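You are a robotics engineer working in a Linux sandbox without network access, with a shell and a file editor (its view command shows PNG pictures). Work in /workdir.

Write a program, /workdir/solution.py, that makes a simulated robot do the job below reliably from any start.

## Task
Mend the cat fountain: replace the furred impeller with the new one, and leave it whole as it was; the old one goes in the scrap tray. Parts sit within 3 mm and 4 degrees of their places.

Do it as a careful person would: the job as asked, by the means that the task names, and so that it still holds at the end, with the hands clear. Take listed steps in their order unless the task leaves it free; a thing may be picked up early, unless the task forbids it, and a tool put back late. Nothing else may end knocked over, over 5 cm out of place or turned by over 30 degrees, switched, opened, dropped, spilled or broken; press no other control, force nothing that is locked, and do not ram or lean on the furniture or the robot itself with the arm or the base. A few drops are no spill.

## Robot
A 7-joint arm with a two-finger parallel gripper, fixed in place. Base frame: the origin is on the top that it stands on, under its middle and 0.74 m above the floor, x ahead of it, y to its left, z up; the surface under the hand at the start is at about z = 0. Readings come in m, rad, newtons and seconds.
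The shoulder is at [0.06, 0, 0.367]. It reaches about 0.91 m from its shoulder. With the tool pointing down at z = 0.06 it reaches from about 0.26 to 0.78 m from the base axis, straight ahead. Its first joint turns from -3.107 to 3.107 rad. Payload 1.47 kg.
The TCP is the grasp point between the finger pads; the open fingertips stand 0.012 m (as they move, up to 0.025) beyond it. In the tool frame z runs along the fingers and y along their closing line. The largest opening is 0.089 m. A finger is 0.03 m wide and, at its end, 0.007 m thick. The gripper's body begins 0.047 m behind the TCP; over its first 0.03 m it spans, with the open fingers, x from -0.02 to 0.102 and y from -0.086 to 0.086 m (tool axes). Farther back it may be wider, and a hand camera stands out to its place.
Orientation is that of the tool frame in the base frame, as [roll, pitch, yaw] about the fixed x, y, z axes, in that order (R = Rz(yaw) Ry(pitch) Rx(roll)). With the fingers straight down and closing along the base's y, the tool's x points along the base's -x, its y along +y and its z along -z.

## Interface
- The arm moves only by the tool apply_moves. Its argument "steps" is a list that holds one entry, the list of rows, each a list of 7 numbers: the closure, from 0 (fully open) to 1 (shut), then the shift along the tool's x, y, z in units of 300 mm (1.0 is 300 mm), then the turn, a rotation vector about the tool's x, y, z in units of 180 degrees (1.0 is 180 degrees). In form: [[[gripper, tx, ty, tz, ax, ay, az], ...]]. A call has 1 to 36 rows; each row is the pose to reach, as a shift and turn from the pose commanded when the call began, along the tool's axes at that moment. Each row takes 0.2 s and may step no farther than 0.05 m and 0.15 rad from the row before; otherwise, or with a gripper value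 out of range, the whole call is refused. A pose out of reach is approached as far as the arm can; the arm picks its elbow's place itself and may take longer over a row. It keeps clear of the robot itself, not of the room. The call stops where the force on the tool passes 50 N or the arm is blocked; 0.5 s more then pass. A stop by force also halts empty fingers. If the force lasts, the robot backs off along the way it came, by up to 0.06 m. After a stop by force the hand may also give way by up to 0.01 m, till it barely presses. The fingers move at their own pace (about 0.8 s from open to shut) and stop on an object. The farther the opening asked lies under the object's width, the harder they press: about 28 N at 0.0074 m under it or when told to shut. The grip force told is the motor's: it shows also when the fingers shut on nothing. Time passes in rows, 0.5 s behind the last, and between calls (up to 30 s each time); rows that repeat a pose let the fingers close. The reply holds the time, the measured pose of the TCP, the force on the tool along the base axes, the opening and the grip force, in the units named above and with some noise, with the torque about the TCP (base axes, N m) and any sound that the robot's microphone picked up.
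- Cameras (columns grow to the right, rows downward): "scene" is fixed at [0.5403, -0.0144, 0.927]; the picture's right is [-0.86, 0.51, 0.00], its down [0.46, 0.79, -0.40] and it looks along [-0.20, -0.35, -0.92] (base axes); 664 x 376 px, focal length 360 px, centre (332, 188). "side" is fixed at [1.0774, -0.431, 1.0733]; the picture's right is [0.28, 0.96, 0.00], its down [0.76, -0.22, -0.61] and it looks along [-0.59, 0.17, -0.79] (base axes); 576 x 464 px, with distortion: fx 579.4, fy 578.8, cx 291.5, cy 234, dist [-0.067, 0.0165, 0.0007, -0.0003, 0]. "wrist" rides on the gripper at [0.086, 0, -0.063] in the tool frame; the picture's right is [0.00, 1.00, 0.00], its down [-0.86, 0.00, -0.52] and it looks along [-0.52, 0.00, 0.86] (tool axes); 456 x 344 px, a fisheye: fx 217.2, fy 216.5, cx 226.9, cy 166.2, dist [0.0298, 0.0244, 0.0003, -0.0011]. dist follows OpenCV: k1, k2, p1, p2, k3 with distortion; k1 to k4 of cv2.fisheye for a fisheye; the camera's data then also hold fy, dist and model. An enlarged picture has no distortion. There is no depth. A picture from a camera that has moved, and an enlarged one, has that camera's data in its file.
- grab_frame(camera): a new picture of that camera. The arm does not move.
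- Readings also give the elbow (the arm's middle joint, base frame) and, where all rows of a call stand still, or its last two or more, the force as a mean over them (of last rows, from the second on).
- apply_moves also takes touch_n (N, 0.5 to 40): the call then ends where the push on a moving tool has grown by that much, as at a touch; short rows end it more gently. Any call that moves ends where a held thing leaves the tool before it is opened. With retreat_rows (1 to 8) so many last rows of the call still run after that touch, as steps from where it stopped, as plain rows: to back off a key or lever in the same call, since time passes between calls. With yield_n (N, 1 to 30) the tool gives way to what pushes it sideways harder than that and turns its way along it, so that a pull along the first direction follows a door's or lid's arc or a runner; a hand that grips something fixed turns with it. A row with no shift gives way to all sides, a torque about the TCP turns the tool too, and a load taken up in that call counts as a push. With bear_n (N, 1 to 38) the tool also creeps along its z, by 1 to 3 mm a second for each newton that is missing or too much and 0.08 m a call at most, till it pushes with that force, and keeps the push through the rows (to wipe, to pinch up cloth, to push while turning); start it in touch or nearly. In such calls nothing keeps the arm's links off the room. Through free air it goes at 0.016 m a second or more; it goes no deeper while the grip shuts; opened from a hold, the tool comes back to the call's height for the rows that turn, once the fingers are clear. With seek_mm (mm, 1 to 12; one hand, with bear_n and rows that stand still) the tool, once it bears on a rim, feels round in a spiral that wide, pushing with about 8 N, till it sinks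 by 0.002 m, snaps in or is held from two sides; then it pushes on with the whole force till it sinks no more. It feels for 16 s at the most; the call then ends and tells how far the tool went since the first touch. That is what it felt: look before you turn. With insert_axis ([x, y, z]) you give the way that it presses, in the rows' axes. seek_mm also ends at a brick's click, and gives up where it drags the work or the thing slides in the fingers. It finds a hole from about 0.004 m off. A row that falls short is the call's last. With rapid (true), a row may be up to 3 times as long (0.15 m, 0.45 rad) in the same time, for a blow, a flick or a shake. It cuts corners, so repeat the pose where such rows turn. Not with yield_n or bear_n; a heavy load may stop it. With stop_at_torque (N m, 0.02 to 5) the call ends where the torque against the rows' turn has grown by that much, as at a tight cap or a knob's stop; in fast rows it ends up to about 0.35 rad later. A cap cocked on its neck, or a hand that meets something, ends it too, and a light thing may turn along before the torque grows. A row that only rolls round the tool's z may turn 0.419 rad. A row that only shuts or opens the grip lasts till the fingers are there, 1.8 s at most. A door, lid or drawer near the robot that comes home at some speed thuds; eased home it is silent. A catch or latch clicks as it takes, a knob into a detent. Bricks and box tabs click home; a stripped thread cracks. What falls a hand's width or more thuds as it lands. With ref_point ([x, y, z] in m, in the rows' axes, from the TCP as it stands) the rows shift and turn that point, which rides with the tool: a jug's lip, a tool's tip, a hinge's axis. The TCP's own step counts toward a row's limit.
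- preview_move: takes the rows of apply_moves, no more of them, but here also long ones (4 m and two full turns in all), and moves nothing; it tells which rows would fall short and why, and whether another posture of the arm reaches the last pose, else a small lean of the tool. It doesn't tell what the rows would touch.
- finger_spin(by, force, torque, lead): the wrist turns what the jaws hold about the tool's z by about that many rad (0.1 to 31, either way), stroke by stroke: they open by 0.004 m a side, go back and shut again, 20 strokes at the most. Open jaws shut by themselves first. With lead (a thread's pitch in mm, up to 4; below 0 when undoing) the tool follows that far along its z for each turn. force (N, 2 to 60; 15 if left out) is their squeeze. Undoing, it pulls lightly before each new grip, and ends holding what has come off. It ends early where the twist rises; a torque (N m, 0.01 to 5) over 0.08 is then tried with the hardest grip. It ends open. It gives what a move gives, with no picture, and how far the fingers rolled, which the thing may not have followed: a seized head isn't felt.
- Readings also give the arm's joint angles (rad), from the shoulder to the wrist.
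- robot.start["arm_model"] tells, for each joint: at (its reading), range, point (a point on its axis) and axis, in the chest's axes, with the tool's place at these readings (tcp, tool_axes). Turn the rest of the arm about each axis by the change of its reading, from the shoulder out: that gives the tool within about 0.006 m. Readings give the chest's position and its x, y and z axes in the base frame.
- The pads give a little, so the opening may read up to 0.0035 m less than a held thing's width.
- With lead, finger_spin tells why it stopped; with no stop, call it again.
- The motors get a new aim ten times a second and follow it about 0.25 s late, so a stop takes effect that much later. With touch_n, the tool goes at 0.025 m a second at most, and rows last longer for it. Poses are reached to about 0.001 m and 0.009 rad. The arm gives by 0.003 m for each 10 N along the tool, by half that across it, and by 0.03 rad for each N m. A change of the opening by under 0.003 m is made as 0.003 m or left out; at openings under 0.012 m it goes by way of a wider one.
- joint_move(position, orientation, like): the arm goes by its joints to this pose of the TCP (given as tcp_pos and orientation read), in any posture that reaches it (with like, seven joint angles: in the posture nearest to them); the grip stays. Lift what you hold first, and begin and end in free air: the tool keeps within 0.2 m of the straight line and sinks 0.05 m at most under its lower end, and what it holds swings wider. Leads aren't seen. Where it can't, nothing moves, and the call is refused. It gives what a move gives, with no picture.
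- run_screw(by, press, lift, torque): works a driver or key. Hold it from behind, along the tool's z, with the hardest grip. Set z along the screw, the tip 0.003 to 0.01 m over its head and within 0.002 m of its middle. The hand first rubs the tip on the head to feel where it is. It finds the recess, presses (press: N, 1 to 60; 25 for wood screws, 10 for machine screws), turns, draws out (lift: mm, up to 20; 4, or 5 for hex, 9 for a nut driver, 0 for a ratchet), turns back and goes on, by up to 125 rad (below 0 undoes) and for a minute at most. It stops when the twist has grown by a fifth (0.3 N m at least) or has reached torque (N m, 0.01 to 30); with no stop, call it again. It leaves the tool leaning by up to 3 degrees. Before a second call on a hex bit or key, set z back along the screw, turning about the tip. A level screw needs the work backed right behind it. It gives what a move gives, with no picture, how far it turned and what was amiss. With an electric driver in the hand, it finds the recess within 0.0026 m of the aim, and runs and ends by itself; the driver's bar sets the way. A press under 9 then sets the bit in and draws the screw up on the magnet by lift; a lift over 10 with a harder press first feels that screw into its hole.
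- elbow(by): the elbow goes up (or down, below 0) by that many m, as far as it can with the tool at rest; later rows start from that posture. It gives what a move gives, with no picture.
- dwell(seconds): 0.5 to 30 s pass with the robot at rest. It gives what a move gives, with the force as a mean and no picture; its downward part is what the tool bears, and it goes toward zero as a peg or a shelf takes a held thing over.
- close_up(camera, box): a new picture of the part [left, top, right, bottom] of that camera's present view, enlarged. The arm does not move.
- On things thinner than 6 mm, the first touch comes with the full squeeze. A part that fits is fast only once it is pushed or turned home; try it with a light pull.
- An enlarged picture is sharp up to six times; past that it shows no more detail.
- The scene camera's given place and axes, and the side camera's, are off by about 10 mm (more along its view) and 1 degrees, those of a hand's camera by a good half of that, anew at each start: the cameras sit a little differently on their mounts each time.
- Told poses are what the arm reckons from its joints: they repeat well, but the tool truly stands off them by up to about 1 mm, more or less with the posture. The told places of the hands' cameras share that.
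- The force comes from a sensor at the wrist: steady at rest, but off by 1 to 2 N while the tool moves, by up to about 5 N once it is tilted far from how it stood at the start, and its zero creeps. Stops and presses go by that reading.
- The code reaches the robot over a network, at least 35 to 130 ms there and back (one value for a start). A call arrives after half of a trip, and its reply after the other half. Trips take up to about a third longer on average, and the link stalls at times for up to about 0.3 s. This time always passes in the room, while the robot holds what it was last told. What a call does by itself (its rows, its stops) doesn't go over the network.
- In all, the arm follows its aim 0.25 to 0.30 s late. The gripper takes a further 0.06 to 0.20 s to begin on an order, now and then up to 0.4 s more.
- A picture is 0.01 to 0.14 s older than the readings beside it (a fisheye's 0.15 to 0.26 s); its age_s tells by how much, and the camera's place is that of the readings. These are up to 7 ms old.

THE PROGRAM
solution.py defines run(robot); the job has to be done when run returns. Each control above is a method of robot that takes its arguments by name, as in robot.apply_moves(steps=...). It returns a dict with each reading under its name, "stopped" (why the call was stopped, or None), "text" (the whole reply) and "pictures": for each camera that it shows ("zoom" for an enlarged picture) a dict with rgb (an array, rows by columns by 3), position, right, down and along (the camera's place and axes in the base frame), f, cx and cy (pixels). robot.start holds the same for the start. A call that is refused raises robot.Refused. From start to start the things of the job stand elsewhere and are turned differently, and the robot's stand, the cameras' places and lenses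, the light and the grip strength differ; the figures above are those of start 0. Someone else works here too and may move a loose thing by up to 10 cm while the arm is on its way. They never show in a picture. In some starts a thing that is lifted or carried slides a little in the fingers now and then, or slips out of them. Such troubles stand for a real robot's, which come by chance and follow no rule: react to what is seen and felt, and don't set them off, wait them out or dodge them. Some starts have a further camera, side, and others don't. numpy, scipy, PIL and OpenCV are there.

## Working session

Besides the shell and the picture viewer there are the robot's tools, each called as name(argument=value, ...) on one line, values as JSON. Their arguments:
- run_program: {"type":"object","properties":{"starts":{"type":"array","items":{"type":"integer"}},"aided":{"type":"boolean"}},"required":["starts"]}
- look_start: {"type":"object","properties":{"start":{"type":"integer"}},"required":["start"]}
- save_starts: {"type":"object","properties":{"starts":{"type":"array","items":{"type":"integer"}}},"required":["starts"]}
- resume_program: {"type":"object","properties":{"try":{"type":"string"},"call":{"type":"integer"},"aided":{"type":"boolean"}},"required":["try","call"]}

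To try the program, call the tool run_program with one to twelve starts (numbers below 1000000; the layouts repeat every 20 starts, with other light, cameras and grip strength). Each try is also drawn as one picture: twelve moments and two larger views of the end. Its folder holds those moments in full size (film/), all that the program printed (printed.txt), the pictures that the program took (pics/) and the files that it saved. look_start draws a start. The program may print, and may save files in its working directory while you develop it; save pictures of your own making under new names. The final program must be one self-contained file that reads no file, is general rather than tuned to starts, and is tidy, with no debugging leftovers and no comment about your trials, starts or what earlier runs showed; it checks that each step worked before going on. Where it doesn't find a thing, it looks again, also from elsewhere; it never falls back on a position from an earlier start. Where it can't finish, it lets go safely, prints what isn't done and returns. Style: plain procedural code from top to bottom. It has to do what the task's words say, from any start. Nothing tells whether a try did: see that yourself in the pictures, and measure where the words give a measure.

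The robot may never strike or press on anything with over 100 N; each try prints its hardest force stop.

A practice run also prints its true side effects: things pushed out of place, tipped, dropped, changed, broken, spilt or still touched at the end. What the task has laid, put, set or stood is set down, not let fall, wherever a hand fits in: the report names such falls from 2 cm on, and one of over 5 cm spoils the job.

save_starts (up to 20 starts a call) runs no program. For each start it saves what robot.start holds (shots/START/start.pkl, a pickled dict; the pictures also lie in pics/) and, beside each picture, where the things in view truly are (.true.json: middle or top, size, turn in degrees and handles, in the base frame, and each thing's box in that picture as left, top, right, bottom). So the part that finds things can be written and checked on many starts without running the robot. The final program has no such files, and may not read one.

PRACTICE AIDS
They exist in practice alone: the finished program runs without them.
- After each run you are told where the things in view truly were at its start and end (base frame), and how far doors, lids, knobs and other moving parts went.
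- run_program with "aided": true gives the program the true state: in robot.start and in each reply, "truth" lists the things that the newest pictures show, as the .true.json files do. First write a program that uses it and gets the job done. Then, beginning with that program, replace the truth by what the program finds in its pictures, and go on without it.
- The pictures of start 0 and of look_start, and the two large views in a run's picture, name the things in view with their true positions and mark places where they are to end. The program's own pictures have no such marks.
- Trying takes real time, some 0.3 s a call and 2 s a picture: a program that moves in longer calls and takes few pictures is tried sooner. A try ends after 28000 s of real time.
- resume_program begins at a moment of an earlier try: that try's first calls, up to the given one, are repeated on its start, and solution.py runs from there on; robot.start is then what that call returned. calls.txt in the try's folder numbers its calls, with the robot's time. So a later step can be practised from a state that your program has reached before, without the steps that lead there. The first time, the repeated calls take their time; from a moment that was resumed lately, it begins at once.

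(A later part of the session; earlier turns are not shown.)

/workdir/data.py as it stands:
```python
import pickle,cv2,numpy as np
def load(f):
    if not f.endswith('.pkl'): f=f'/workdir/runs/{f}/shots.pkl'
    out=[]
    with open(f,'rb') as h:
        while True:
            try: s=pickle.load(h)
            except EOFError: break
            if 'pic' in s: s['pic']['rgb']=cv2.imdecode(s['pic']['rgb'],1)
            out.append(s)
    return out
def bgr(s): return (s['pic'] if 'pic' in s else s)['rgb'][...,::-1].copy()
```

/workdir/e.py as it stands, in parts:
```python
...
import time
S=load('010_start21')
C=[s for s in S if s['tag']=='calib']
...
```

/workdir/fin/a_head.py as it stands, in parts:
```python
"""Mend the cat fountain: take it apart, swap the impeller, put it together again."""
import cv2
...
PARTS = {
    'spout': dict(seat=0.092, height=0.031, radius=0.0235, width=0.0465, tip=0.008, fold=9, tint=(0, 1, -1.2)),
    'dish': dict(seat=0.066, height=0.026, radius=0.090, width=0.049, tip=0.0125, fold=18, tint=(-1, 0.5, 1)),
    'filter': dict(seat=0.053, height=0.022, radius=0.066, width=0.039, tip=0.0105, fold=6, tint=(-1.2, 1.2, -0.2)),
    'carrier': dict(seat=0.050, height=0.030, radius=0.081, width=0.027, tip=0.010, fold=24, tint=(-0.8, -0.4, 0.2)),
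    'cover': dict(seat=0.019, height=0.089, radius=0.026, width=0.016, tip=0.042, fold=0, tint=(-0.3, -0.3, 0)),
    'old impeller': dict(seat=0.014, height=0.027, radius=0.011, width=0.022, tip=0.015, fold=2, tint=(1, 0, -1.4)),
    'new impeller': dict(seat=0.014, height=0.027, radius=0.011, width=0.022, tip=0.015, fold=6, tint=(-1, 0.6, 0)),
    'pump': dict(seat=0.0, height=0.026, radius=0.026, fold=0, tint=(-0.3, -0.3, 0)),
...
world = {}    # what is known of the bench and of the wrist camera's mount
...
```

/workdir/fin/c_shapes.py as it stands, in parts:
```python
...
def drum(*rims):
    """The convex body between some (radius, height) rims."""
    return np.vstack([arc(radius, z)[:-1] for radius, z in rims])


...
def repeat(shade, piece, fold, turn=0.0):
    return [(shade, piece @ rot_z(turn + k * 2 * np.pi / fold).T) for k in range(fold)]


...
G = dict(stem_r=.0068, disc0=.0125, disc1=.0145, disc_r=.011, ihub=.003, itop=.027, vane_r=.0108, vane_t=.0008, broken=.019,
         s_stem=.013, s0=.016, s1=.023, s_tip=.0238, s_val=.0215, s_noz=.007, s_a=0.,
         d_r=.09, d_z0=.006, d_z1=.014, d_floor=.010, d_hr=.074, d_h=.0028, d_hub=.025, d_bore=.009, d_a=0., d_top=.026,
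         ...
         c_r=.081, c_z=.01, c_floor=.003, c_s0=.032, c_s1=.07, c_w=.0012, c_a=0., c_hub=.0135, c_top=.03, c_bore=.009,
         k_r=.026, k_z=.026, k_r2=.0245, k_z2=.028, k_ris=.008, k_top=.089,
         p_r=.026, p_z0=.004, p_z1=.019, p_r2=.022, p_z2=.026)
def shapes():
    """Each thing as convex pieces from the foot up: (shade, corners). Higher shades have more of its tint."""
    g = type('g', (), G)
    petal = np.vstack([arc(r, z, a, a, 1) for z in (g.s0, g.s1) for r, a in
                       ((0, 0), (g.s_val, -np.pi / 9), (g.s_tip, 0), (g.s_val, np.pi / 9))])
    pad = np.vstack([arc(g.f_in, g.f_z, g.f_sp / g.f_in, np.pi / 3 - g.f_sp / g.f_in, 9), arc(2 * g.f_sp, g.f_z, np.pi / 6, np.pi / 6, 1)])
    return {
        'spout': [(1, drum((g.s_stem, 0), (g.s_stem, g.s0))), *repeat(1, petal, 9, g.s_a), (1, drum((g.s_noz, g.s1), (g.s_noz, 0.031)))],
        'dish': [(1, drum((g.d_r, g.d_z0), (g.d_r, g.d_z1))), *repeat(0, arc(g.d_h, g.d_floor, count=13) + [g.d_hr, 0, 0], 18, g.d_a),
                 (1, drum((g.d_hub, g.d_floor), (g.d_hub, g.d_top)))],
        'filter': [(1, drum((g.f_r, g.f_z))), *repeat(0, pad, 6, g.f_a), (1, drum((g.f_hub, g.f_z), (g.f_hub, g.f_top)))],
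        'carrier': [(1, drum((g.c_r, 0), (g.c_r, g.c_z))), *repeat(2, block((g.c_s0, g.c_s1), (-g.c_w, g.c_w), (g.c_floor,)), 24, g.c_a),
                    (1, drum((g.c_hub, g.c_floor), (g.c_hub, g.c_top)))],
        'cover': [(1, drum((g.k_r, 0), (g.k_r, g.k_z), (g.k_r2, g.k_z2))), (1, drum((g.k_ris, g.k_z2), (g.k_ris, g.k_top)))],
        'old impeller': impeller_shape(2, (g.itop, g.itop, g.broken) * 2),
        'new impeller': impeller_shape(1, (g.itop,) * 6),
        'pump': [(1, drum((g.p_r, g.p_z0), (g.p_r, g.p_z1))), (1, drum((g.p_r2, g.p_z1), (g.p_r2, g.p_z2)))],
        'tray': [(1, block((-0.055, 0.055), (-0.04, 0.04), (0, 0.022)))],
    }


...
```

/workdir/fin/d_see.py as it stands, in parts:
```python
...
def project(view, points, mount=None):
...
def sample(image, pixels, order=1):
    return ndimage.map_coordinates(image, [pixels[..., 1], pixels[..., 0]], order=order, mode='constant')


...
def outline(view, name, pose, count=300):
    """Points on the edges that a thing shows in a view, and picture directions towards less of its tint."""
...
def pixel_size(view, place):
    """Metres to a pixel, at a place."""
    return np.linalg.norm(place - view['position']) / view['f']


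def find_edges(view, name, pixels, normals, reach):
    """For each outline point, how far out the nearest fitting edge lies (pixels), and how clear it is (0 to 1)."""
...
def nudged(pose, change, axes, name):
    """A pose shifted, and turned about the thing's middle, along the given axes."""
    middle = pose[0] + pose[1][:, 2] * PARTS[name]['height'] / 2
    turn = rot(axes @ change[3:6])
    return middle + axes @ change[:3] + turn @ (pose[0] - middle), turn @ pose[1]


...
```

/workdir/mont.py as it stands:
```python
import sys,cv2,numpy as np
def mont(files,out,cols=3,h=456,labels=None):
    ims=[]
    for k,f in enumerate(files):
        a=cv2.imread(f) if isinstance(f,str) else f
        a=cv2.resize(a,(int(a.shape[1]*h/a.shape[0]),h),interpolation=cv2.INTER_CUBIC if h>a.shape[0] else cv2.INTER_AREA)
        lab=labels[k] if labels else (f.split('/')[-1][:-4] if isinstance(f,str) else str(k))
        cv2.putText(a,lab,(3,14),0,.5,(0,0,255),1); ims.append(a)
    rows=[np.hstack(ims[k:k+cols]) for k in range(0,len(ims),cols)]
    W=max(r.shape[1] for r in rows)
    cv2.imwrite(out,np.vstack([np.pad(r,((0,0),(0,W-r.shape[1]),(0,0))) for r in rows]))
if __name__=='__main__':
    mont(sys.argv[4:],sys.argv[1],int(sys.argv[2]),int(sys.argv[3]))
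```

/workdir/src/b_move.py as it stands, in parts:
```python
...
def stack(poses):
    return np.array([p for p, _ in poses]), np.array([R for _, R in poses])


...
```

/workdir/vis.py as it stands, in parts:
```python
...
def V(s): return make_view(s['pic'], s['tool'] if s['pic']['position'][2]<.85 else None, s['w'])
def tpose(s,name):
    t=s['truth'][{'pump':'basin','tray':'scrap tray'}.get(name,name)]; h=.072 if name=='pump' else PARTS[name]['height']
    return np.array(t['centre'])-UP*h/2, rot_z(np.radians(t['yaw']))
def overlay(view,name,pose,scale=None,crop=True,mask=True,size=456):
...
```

View /workdir/v1.png

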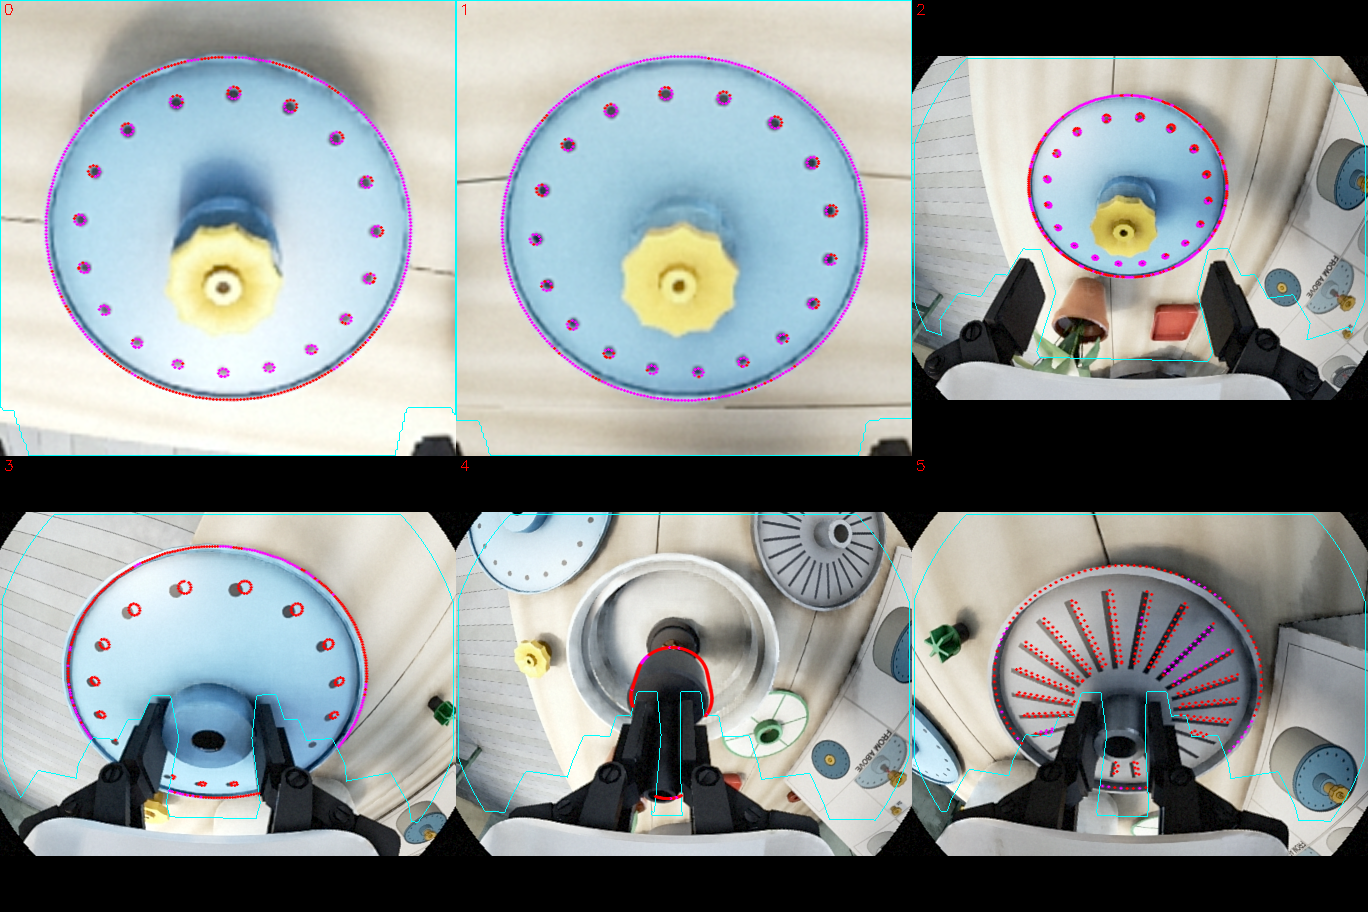

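```bash
cd /workdir && cat > ba.py <<'P'
from vis import *
import vis,sys,json,pickle
from scipy.spatial import cKDTree
runs=sys.argv[1:] or ['010_start21','010_start26','010_start27','010_start34']
try: G.update(json.load(open('G.json')))
except FileNotFoundError: pass
SHAPES.update(shapes())
pref={'spout':'s_','dish':'d_','filter':'f_','carrier':'c_','cover':'k_','pump':'p_'}
keys=list(G); FIX={'d_top','f_top','c_top','k_top','itop','s_a','d_a','f_a','c_a','d_bore','c_bore','f_z0','broken'}
def own(name): return [k for k in keys if k not in FIX and (k.startswith(pref[name]) if name in pref else k[1]!='_')]
obs=[]; mounts=[]
for ri,r in enumerate(runs):
    S=load(r); world['mount']=np.zeros(6)
    C=[s for s in S if s['tag']=='calib']; g=tpose(C[0],'dish')
    for k in range(2): g,_=fit('dish',[V(s) for s in C],g,[.01,.01,.001,0,0,.1],reach=.012,mount_spread=1)
    mounts.append(world['mount'].copy()); print(r,'calib',(world['mount']*1000).round(1))
    for k,s in enumerate(S):
        names=[s['name']] if s['name'] else (['dish','spout'] if s['tag']=='calib' else [])
        if s['name'] and 'impeller' in s['name'] and s['tag'] in('locate','done') and tpose(s,s['name'])[0][2]>.01 and 'dist' in s['pic']: names=['pump']
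        for n in names:
            if n=='old impeller' or (n!='pump' and (n not in s['seen'] or s['truth'][n].get('tilt',0)>0)): continue
            if n=='cover' and s['tag']!='hand' and tpose(s,n)[0][2]>.01: continue
            if n in('cover','spout','new impeller') and 'dist' in s['pic'] and s['tag']!='calib': continue
            v=V(s); t=tpose(s,n)
            p,sup=fit(n,[v],t,[.003,.003,.001,.003,.003,.02 if PARTS[n]['fold'] else 0],reach=.006 if PARTS[n]['radius']>.02 else .004)
            obs.append(dict(ri=ri,k=k,s=s,n=n,v=v,t=t,p=p,b=0.,sup=sup))
print(len(obs))
nG=len(keys); N=nG+6*len(runs)+7*len(obs); G0=dict(G)
for it in range(7):
    H=np.zeros((N,N)); g=np.zeros(N); span=[3,3,2.5,2,2,2,2][it]
    base=shapes(); pert={}
    for k in keys:
        G[k]+=1e-4; pert[k]=shapes(); G[k]-=1e-4
    SHAPES.update(base)
    for oi,o in enumerate(obs):
        world['mount']=mounts[o['ri']]; v,n,p=o['v'],o['n'],o['p']
        if it in(2,4): v=o['v']=V(o['s'])
        X,Nn,sh=outline(v,n,p)
        pr=lambda p,X,m=None: project(v,p[0]+X@p[1].T,m)
        px=pr(p,X); sp=span*(1 if 'dist' in v or it>3 else 2)
        off,cl=find_edges(v,n,px+o['b']*Nn,Nn,sp)
        o['sup']=np.mean(cl*(abs(off)<1.2))
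        J=[];idx=[]
        for k in own(n):
            SHAPES[n]=pert[k][n]; X2,N2,_=outline(v,n,p,900); SHAPES[n]=base[n]
            p2=pr(p,X2); d,j=cKDTree(np.c_[p2,N2*6]).query(np.c_[px,Nn*6])
            dd=np.sum((p2[j]-px)*(Nn+N2[j])/2,1)/1e-4; dd[(d>2)|(abs(dd)>3/pixel_size(v,p[0]))]=0
            dd[abs(dd)<.06/pixel_size(v,p[0])]=0
            J.append(dd); idx.append(keys.index(k))
        for k in range(6):
            J.append(np.sum((pr(p,X,world['mount']+1e-5*np.eye(6)[k])-px)*Nn,1)/1e-5); idx.append(nG+6*o['ri']+k)
        o0=nG+6*len(runs)+7*oi
        for k in range(6):
            J.append(np.sum((pr(nudged(p,1e-5*np.eye(6)[k],np.eye(3),n),X)-px)*Nn,1)/1e-5); idx.append(o0+k)
        J.append(np.ones(len(X))); idx.append(o0+6)
        J=np.array(J).T; w=cl/(1+(off/(.4*sp))**2)*400/len(X)/sp**2
        H[np.ix_(idx,idx)]+=J.T@(J*w[:,None]); g[idx]+=J.T@(w*off)
        e=np.r_[p[0]-o['t'][0],Rotation.from_matrix(p[1]@o['t'][1].T).as_rotvec(),o['b']]; o['e']=e
        sg=np.array([.0008,.0008,.0008,.004,.004,.012,.4]); wr=1/(1+np.sum((e/sg)[:3]**2)/9)
        H[range(o0,o0+7),range(o0,o0+7)]+=wr/sg**2; g[o0:o0+7]-=wr*e/sg**2
    for i,k in enumerate(keys): H[i,i]+=1/.001**2
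    for i in range(6*len(runs)): H[nG+i,nG+i]+=1/.02**2
    x=np.linalg.solve(H,g)
    for i,k in enumerate(keys): G[k]+=x[i]
    for ri in range(len(runs)): mounts[ri]=mounts[ri]+x[nG+6*ri:nG+6*ri+6]
    for oi,o in enumerate(obs):
        o0=nG+6*len(runs)+7*oi; o['p']=nudged(o['p'],x[o0:o0+6],np.eye(3),o['n']); o['b']+=x[o0+6]
sd=np.sqrt(np.diag(np.linalg.inv(H)))
print(' '.join(f'{k}={G[k]*1000:.2f}({sd[i]*1000:.2f})' for i,k in enumerate(keys) if k not in FIX))
for r,m in zip(runs,mounts): print(r,(m*1000).round(1))
for n in PARTS:
    O=[o for o in obs if o['n']==n]
    if O: print(n,len(O),'sup',np.percentile([o['sup'] for o in O],[0,25,50,100]).round(2),'e',(np.median([o['e'] for o in O],0)*([1000]*6+[1])).round(1),'sd',(np.std([o['e'] for o in O],0)*([1000]*6+[1])).round(1))
json.dump(G,open('G.json','w')); pickle.dump(dict(zip(runs,mounts)),open('mounts.pkl','wb'))
SHAPES.update(shapes()); ims=[];lab=[]
for n in ('spout','dish','filter','carrier','cover','new impeller','pump'):
    for tag in ('hand','locate'):
        O=[o for o in obs if o['n']==n and o['s']['tag']==tag and o['ri']==(0 if tag=='hand' else 3)]
        if O: o=O[-1]; world['mount']=mounts[o['ri']]; ims.append(overlay(o['v'],n,o['p'])); lab.append(n)
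mont(ims[:12]if len(ims)<13 else ims[:3]+ims[4:],'v1.png',4,420)
P
time python3 ba.py
```

```text
010_start21 calib [ 7.4  5.5 -5.4 -2.2 12.7  5.6]
010_start26 calib [-0.1 -3.1 -4.1  0.8 -5.  -3.6]
010_start27 calib [  1.6   1.4 -14.   -8.5   4.6   2.3]
010_start34 calib [ 5.4  5.7 -3.1  3.4 11.2  5.1]
169
stem_r=7.26(0.04) disc0=13.75(0.06) disc1=16.01(0.09) disc_r=10.97(0.03) ihub=3.14(0.05) vane_r=10.80(0.03) vane_t=0.78(0.02) s_stem=14.30(0.08) s0=16.00(1.00) s1=23.00(1.00) s_tip=23.77(0.06) s_val=21.97(0.06) s_noz=6.23(0.23) d_r=90.66(0.16) d_z0=5.99(1.00) d_z1=13.35(0.26) d_floor=9.29(0.26) d_hr=72.65(0.13) d_h=2.39(0.05) d_hub=24.82(0.99) f_r=66.94(0.14) f_z=8.85(0.13) f_in=63.01(0.13) f_sp=0.94(0.05) f_hub=19.52(0.09) c_r=78.55(0.17) c_z=12.02(0.26) c_floor=2.92(0.25) c_s0=30.64(0.13) c_s1=70.82(0.17) c_w=1.27(0.05) c_hub=13.75(0.37) k_r=26.12(0.05) k_z=26.78(0.08) k_r2=24.41(1.00) k_z2=27.99(1.00) k_ris=7.96(0.03) p_r=26.49(0.16) p_z0=4.48(0.37) p_z1=18.86(0.33) p_r2=21.72(0.29) p_z2=26.27(0.36)
010_start21 [10.2  4.4 -4.2  1.4  9.2 -3.2]
010_start26 [-1.2 -3.4 -3.4  4.2 -2.2 -4.8]
010_start27 [  2.7   0.6 -13.1  -4.1   1.4   7. ]
010_start34 [ 5.8  3.1 -3.3  3.  13.1 -1.2]
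spout 37 sup [0.13 0.22 0.29 0.94] e [-0.5  0.   0.2  0.1 -0.  -1.5  0.3] sd [0.9 0.9 1.  1.2 1.1 5.2 0.4]
dish 39 sup [0.68 0.85 0.91 0.98] e [ 0.2  0.2 -0.1  0.4  0.7  1.9  0.1] sd [0.8 0.7 0.6 1.6 1.6 3.9 0.2]
filter 26 sup [0.82 0.89 0.91 0.97] e [ 0.1 -0.2 -0.2 -0.8 -0.2 -1.3  0.1] sd [0.4 0.6 0.5 1.1 1.2 4.  0.2]
carrier 27 sup [0.89 0.93 0.95 0.98] e [-0.   0.1  0.  -0.3 -0.6 -1.2 -0. ] sd [0.3 0.3 0.3 1.  0.9 3.4 0.1]
cover 23 sup [0.45 0.65 0.77 0.96] e [ 0.  -0.1 -0.3 -0.3  0.3  0.2 -0. ] sd [0.5 0.6 0.5 1.5 2.2 1.1 0.2]
new impeller 10 sup [0.51 0.7  0.78 0.91] e [-0.7  0.4 -0.2  0.   2.5 -0.7 -0.1] sd [0.7 1.  0.4 3.1 1.8 4.3 0.3]
pump 7 sup [0.83 0.89 0.93 1.  ] e [-0.2  0.1 -0.   0.1  0.  -0.1  0. ] sd [0.5 0.7 0.2 0.1 0.3 0.2 0.3]
real	0m19.769s
user	0m19.186s
sys	0m0.928s
```

View /workdir/v1.png

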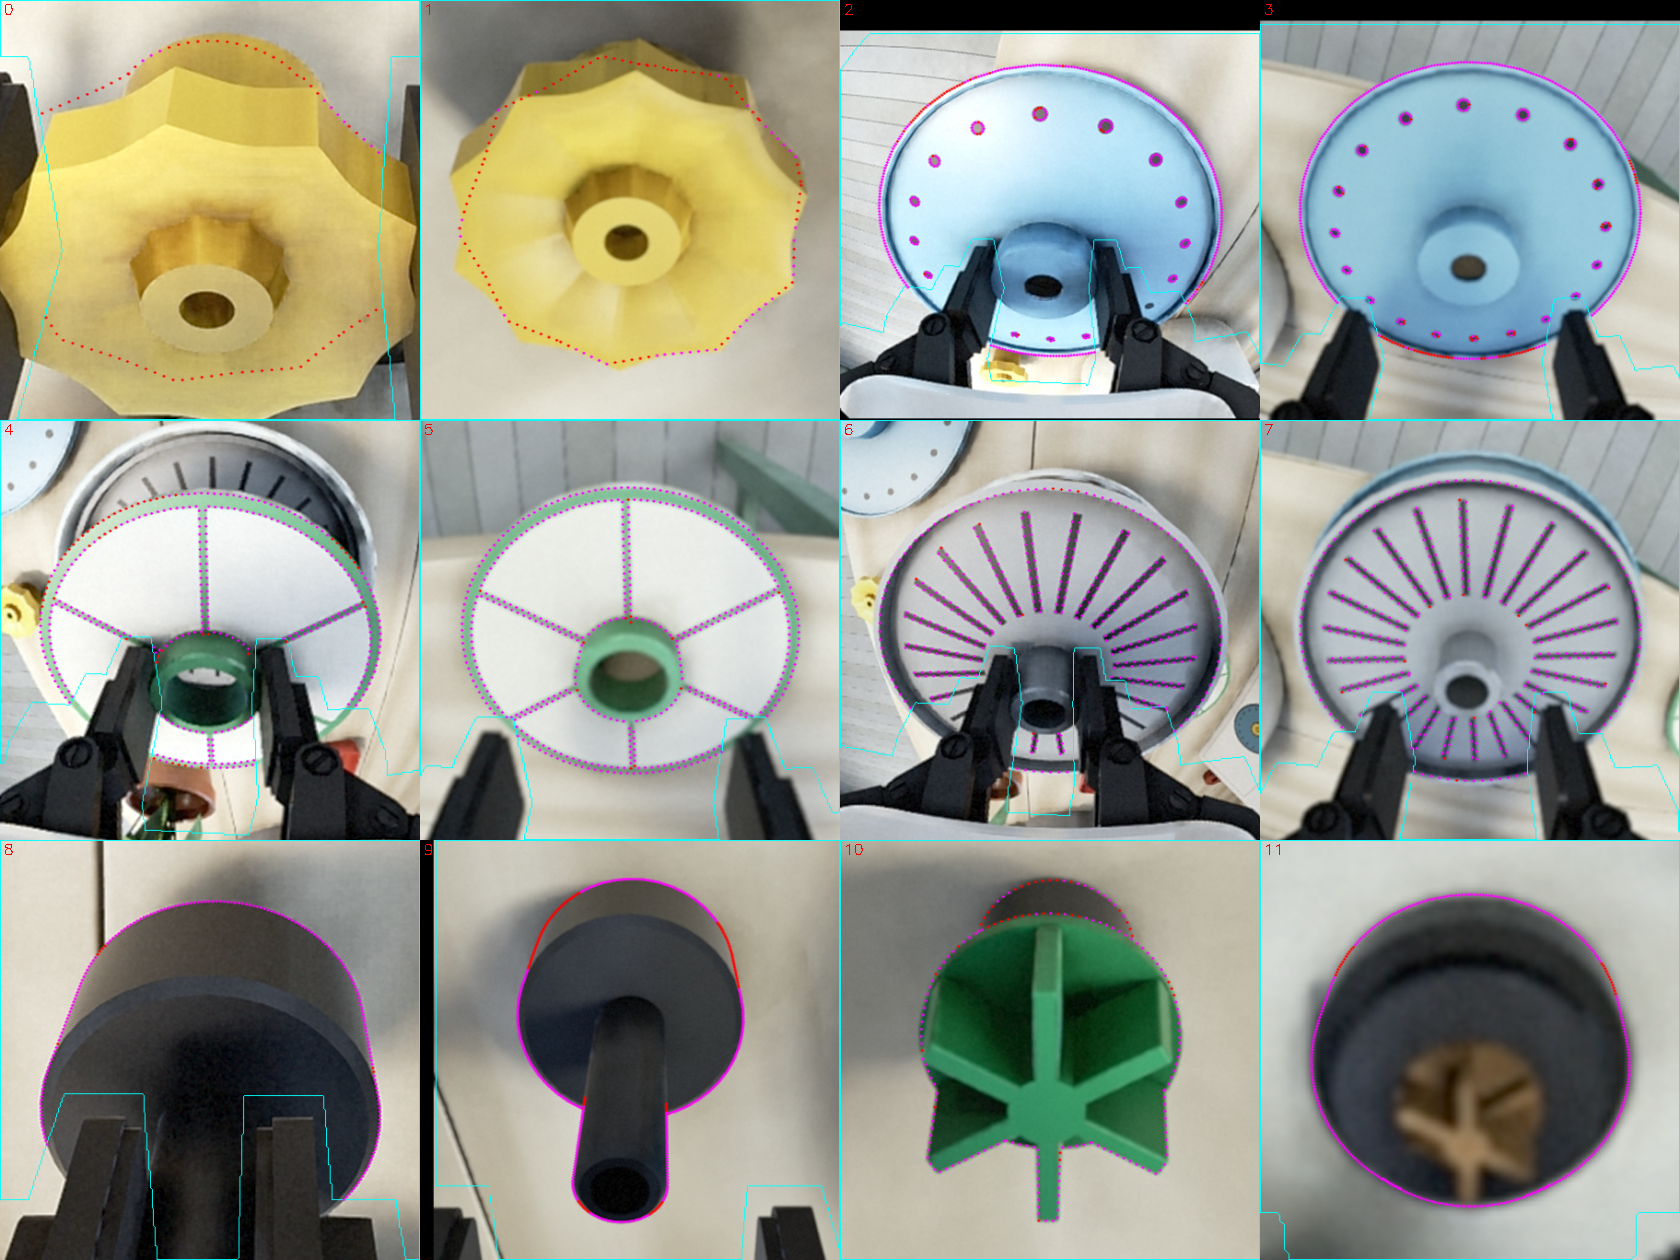

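```bash
cd /workdir && cat > e.py <<'P'
from vis import *
import json,pickle
G.update(json.load(open('G.json'))); M=pickle.load(open('mounts.pkl','rb'))
G.update(s0=.020,s1=.028,s_tip=.0245,s_val=.022,s_stem=.013); SHAPES.update(shapes())
ims=[]
for r in ('010_start21','010_start34'):
    S=load(r); world['mount']=M[r]
    Z=[s for s in S if s['name']=='spout' and 'dist' not in s['pic']]
    for s in Z[:4]:
        v=V(s); ims.append(overlay(v,'spout',tpose(s,'spout')))
mont(ims,'v1.png',4,400)
P
python3 e.py
```

```text
(no output)
```

View /workdir/v1.png

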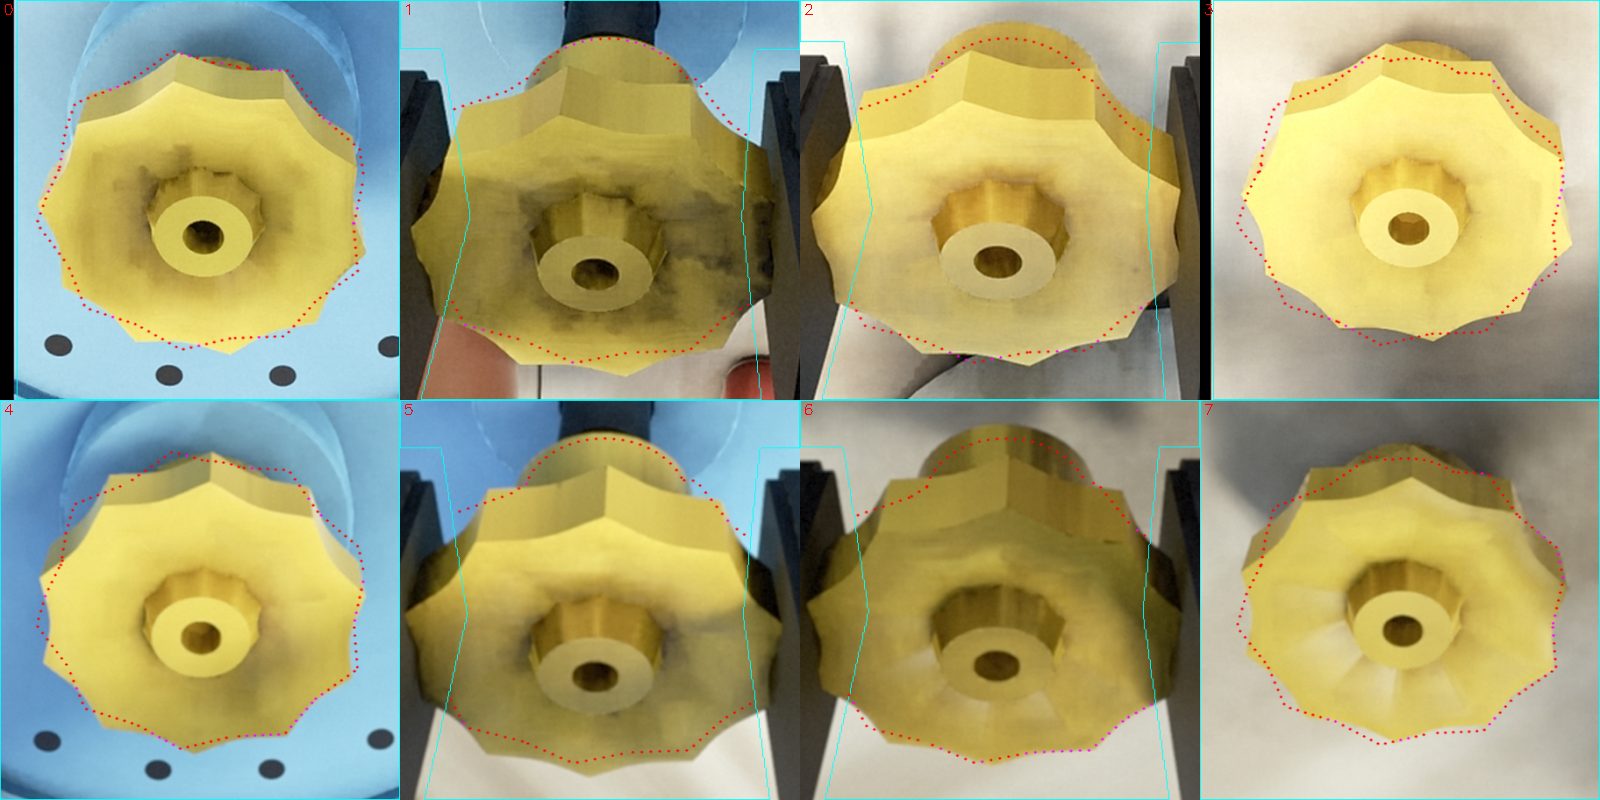

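```bash
cd /workdir && python3 - <<'P'
import re,json
s=open('fin/c_shapes.py').read()
s=s.replace("((0, 0), (g.s_val, -np.pi / 9), (g.s_tip, 0), (g.s_val, np.pi / 9))])","((g.s_val, -g.s_w / g.s_val), (g.s_tip, 0), (g.s_val, g.s_w / g.s_val))])")
s=s.replace("*repeat(1, petal, 9, g.s_a), (1","(1, drum((g.s_val, g.s0), (g.s_val, g.s1))), *repeat(1, petal, 10), (1")
s=s.replace("s_a=0.,","s_w=.003,")
open('fin/c_shapes.py','w').write(s)
s=open('fin/a_head.py').read().replace('fold=9','fold=10'); open('fin/a_head.py','w').write(s)
G=json.load(open('G.json')); G.pop('s_a'); G.update(s0=.019,s1=.028,s_tip=.0238,s_val=.0218,s_stem=.013,s_w=.003); json.dump(G,open('G.json','w'))
P
python3 ba.py >/dev/null; python3 ba.py
```

```text
010_start21 calib [ 7.4  4.9 -4.2 -3.2 12.7  5.7]
010_start26 calib [-0.1 -3.5 -4.8  0.2 -4.6 -3.2]
010_start27 calib [  1.5   0.7 -13.4  -9.4   5.4   2.6]
010_start34 calib [ 5.8  4.7 -2.8  1.6 10.3  4.3]
169
stem_r=7.36(0.04) disc0=13.59(0.06) disc1=16.06(0.08) disc_r=11.00(0.03) ihub=3.15(0.05) vane_r=10.83(0.03) vane_t=0.78(0.02) s_stem=15.09(0.03) s0=19.00(1.00) s1=28.00(1.00) s_tip=21.99(0.03) s_val=22.76(0.02) s_noz=6.87(0.04) s_w=2.64(0.03) d_r=90.72(0.15) d_z0=5.98(1.00) d_z1=13.93(0.26) d_floor=9.84(0.26) d_hr=72.72(0.12) d_h=2.40(0.05) d_hub=24.36(0.99) f_r=67.18(0.13) f_z=8.95(0.13) f_in=63.25(0.12) f_sp=0.94(0.05) f_hub=19.65(0.08) c_r=78.67(0.16) c_z=12.53(0.26) c_floor=3.36(0.25) c_s0=30.67(0.13) c_s1=70.92(0.17) c_w=1.27(0.05) c_hub=14.27(0.43) k_r=26.21(0.04) k_z=26.85(0.08) k_r2=24.41(1.00) k_z2=27.99(1.00) k_ris=8.00(0.03) p_r=26.50(0.18) p_z0=4.95(0.38) p_z1=19.40(0.34) p_r2=21.54(0.45) p_z2=27.05(0.58)
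010_start21 [10.3  4.5 -4.8  0.7  8.9 -3.2]
010_start26 [-1.  -3.5 -4.1  2.3 -2.9 -4. ]
010_start27 [  2.6   0.6 -13.8  -6.2   1.2   7.3]
010_start34 [ 5.9  3.2 -4.   1.8 12.8 -0.8]
spout 37 sup [0.38 0.46 0.58 0.98] e [-0.6  0.1 -0.2 -0.3 -0.2  0.2 -0.1] sd [0.9 0.9 0.8 1.2 1.3 1.1 0.2]
dish 39 sup [0.68 0.85 0.9  0.97] e [ 0.3  0.1 -0.1  0.2  0.9  1.8  0.1] sd [0.8 0.7 0.6 1.7 1.6 3.9 0.2]
filter 26 sup [0.83 0.88 0.91 0.97] e [-0.  -0.1 -0.1 -0.8  0.1 -1.9  0.1] sd [0.4 0.5 0.4 1.1 1.1 4.  0.2]
carrier 27 sup [0.89 0.93 0.95 0.99] e [-0.   0.1  0.  -0.2 -0.2 -1.7 -0. ] sd [0.3 0.3 0.3 0.9 0.9 3.3 0.1]
cover 23 sup [0.45 0.64 0.78 0.96] e [-0.1 -0.1 -0.1 -0.4  0.5 -0.2 -0.1] sd [0.5 0.5 0.5 1.4 2.1 1.  0.2]
new impeller 10 sup [0.53 0.78 0.82 0.9 ] e [-0.7  0.5 -0.1  0.5  2.3 -1.5  0. ] sd [0.8 1.1 0.4 3.3 2.1 4.  0.3]
pump 7 sup [0.83 0.89 0.92 1.  ] e [-0.2 -0.  -0.1  0.1  0.  -0.1  0. ] sd [0.5 0.7 0.2 0.1 0.3 0.2 0.3]
```

View /workdir/v1.png

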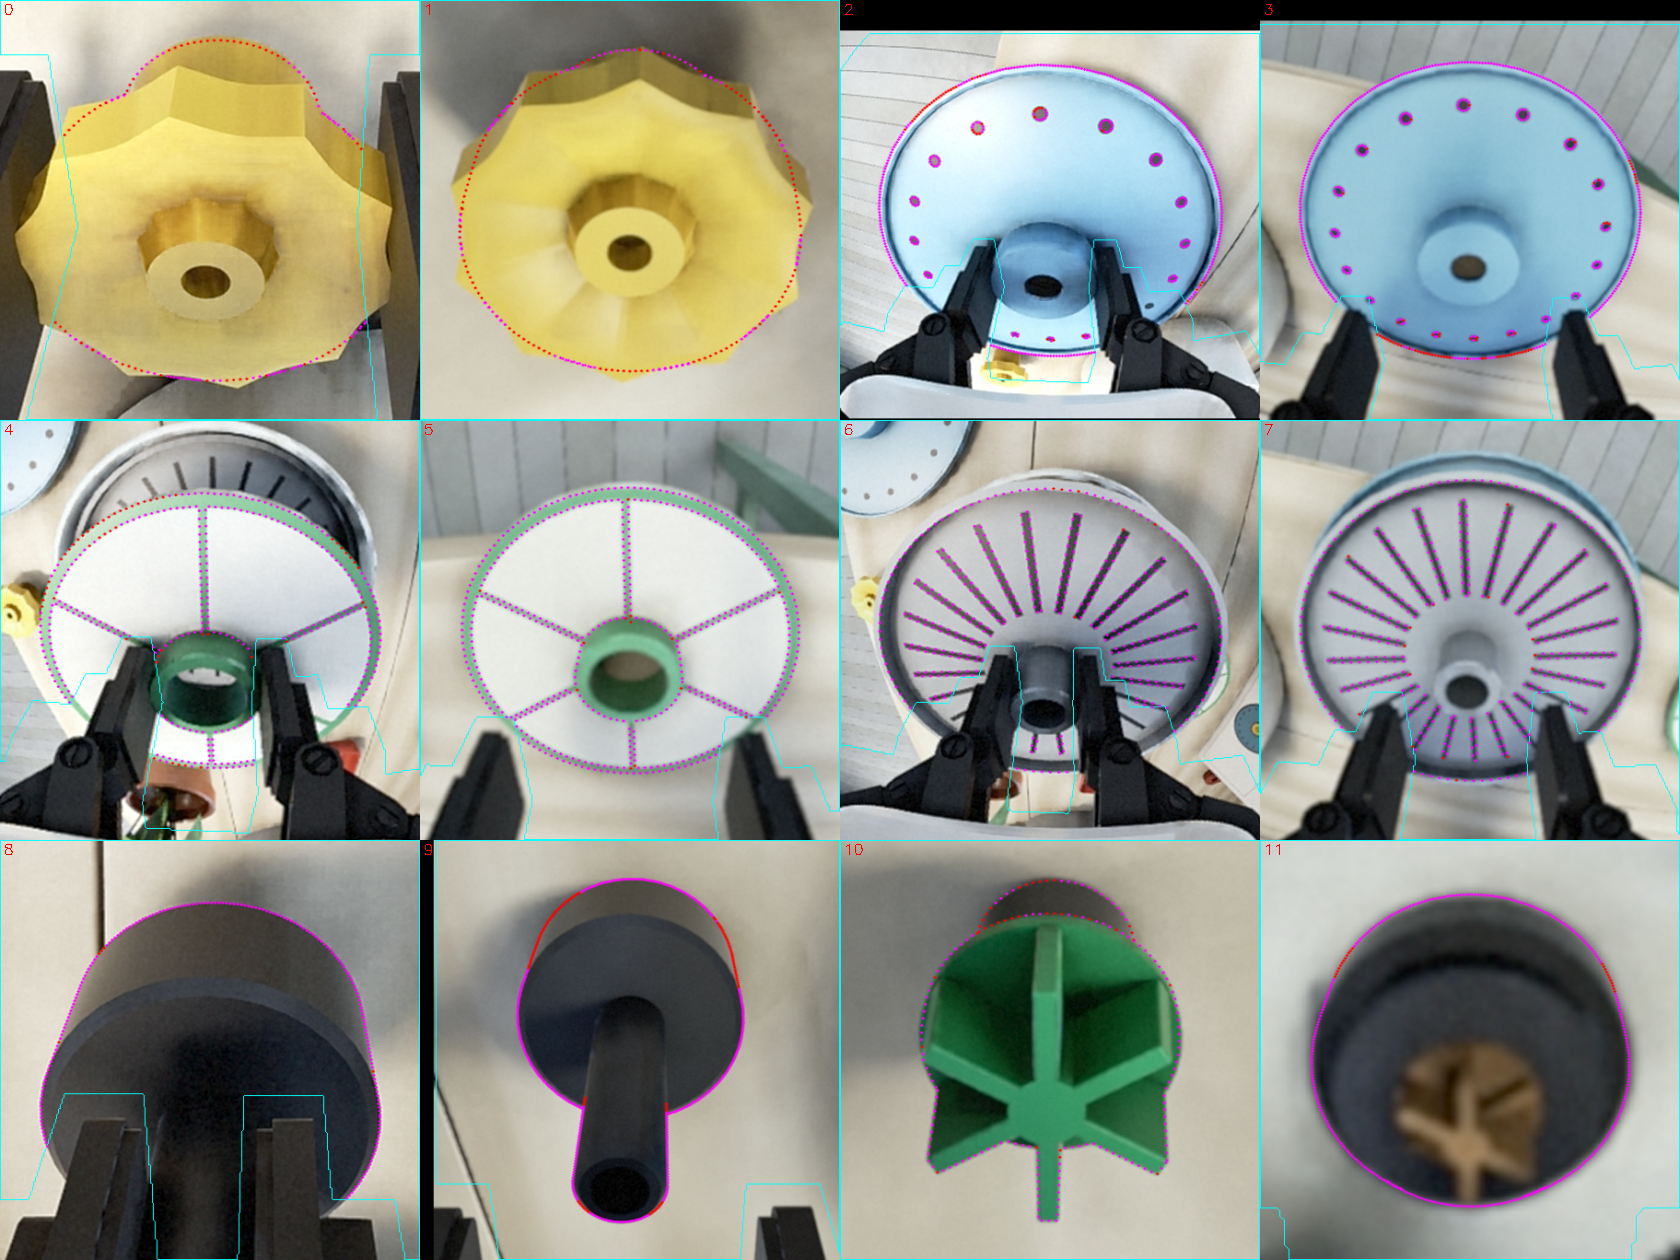

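```bash
cd /workdir && python3 - <<'P'
import re,json
s=open('fin/c_shapes.py').read()
s=s.replace("petal, 10)","petal, 10, np.pi / 10)").replace("g.s0","g.s_0").replace("g.s1","g.s_1").replace("s0=.016, s1=.023","s_0=.016, s_1=.023").replace("c_s_0","c_s0")
s=s.replace("drum((g.k_r, 0), (g.k_r, g.k_z), (g.k_r2, g.k_z2))), (1, drum((g.k_ris, g.k_z2), (g.k_ris, g.k_top)))","drum((g.k_r0, 0), (g.k_r, g.k_z), (g.k_r2, g.k_z2))), (1, drum((g.k_ris, g.k_z2), (g.k_ris, g.k_zc), (g.k_rc, g.k_top)))")
s=s.replace("k_top=.089,","k_top=.089, k_r0=.0258, k_zc=.087, k_rc=.007,")
open('fin/c_shapes.py','w').write(s)
G=json.load(open('G.json')); G.pop('s0'); G.pop('s1'); G.update(s_0=.019,s_1=.028,s_tip=.024,s_val=.022,s_stem=.0145,s_w=.003); json.dump(G,open('G.json','w'))
P
python3 ba.py >/dev/null; python3 ba.py | tail -12; python3 - <<'P'
import cv2
a=cv2.imread('/workdir/v1.png'); import numpy as np
cv2.imwrite('/workdir/v1.png',np.hstack([a[:420,:840],a[840:,:840]]))
P
```

```text
stem_r=7.22(0.04) disc0=13.75(0.06) disc1=16.15(0.08) disc_r=10.93(0.03) ihub=3.13(0.05) vane_r=10.75(0.03) vane_t=0.78(0.02) s_stem=13.81(0.04) s_0=20.52(0.05) s_1=29.62(0.05) s_tip=24.00(0.03) s_val=21.77(0.03) s_noz=6.45(0.12) s_w=5.38(0.04) d_r=89.89(0.15) d_z0=5.73(1.00) d_z1=14.06(0.26) d_floor=10.01(0.26) d_hr=72.05(0.12) d_h=2.38(0.05) d_hub=23.93(0.99) f_r=66.43(0.13) f_z=9.09(0.13) f_in=62.55(0.12) f_sp=0.93(0.05) f_hub=19.43(0.08) c_r=77.81(0.16) c_z=12.60(0.26) c_floor=3.57(0.25) c_s0=30.34(0.13) c_s1=70.13(0.17) c_w=1.26(0.05) c_hub=14.04(0.40) k_r=25.95(0.04) k_z=26.52(0.08) k_r2=24.41(1.00) k_z2=27.99(1.00) k_ris=7.96(0.03) k_r0=26.02(0.05) k_zc=87.35(0.17) k_rc=7.11(0.11) p_r=26.20(0.17) p_z0=5.85(0.38) p_z1=20.11(0.30) p_r2=21.46(0.29) p_z2=27.44(0.41)
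010_start21 [10.2  4.8 -3.3  1.4  9.  -3.5]
010_start26 [-0.9 -3.1 -2.6  3.2 -3.4 -3.7]
010_start27 [  2.3   0.9 -12.2  -5.6   2.8   6.6]
010_start34 [ 5.9  3.5 -2.5  1.8 12.7 -0.3]
spout 37 sup [0.82 0.89 0.95 1.  ] e [-0.3  0.3 -0.2  0.   0.   0.4 -0.1] sd [1.  0.6 0.4 1.9 1.3 3.3 0.2]
dish 39 sup [0.7  0.86 0.91 0.97] e [ 0.1  0.1 -0.   0.1  0.8  1.9  0.2] sd [0.8 0.7 0.3 1.6 1.6 3.9 0.2]
filter 26 sup [0.83 0.88 0.91 0.97] e [-0.1 -0.1 -0.1 -0.9 -0.2 -2.   0.1] sd [0.4 0.5 0.6 1.1 1.1 4.1 0.2]
carrier 27 sup [0.9  0.93 0.94 0.99] e [-0.1  0.1  0.1 -0.1 -0.5 -1.3 -0. ] sd [0.3 0.4 0.2 0.9 0.8 3.2 0.1]
cover 23 sup [0.45 0.65 0.79 0.96] e [-0.3 -0.3  0.1 -0.4 -0.1  0.1 -0.1] sd [0.5 0.4 0.3 1.2 1.8 1.1 0.2]
new impeller 10 sup [0.52 0.78 0.81 0.87] e [-0.9  0.3 -0.2  0.5  1.9 -2.1  0. ] sd [0.7 1.1 0.5 3.5 2.4 4.8 0.3]
pump 7 sup [0.82 0.89 0.93 1.  ] e [-0.3 -0.1 -0.1  0.1  0.1 -0.1  0.1] sd [0.5 0.7 0.2 0.1 0.3 0.1 0.3]
```

View /workdir/v1.png

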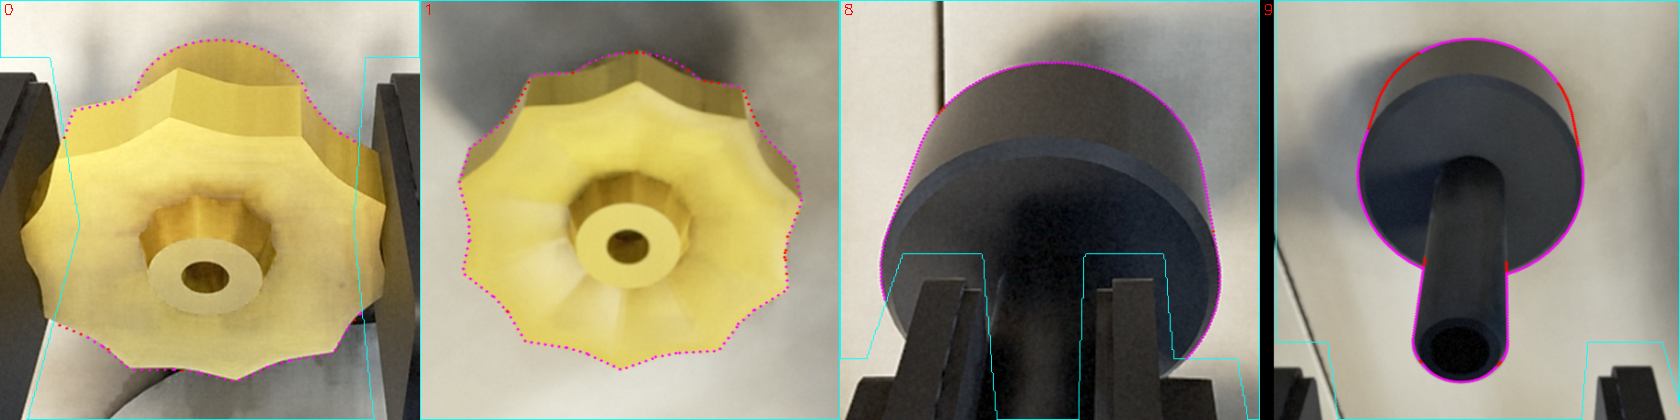

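```bash
cd /workdir && cat > e.py <<'P'
from vis import *
import json,pickle
M=pickle.load(open('mounts.pkl','rb'))
ims=[]
for r in M:
    S=load(r); world['mount']=M[r]
    vs=[V(s) for s in S if s['tag'] in('survey',) and 'model' in s['pic'] and s['pic']['model']=='fisheye']
    b=tpose(S[5],'pump')[0]; c=b*.8
    g=np.stack(np.meshgrid(np.arange(-.55,.55,.004),np.arange(.55,-.55,-.004),[0.]),-1)[:,:,0]+c
    O=[]
    for v in vs:
        px=project(v,g); o=np.stack([sample(v['rgb'][...,k].astype(np.float32),px) for k in (2,1,0)],-1); o[sample(v['open'],px,0)==0]=np.nan; O.append(o)
    O=np.array(O); med=np.nanmedian(O,0)
    ims+=[bgr(vs[1]),bgr(vs[4]),np.nan_to_num(O[0]).astype(np.uint8),np.nan_to_num(O[5]).astype(np.uint8),np.nan_to_num(med).astype(np.uint8)]
mont(ims,'v1.png',5,290)
P
python3 e.py 2>/dev/null
```

```text
(no output)
```

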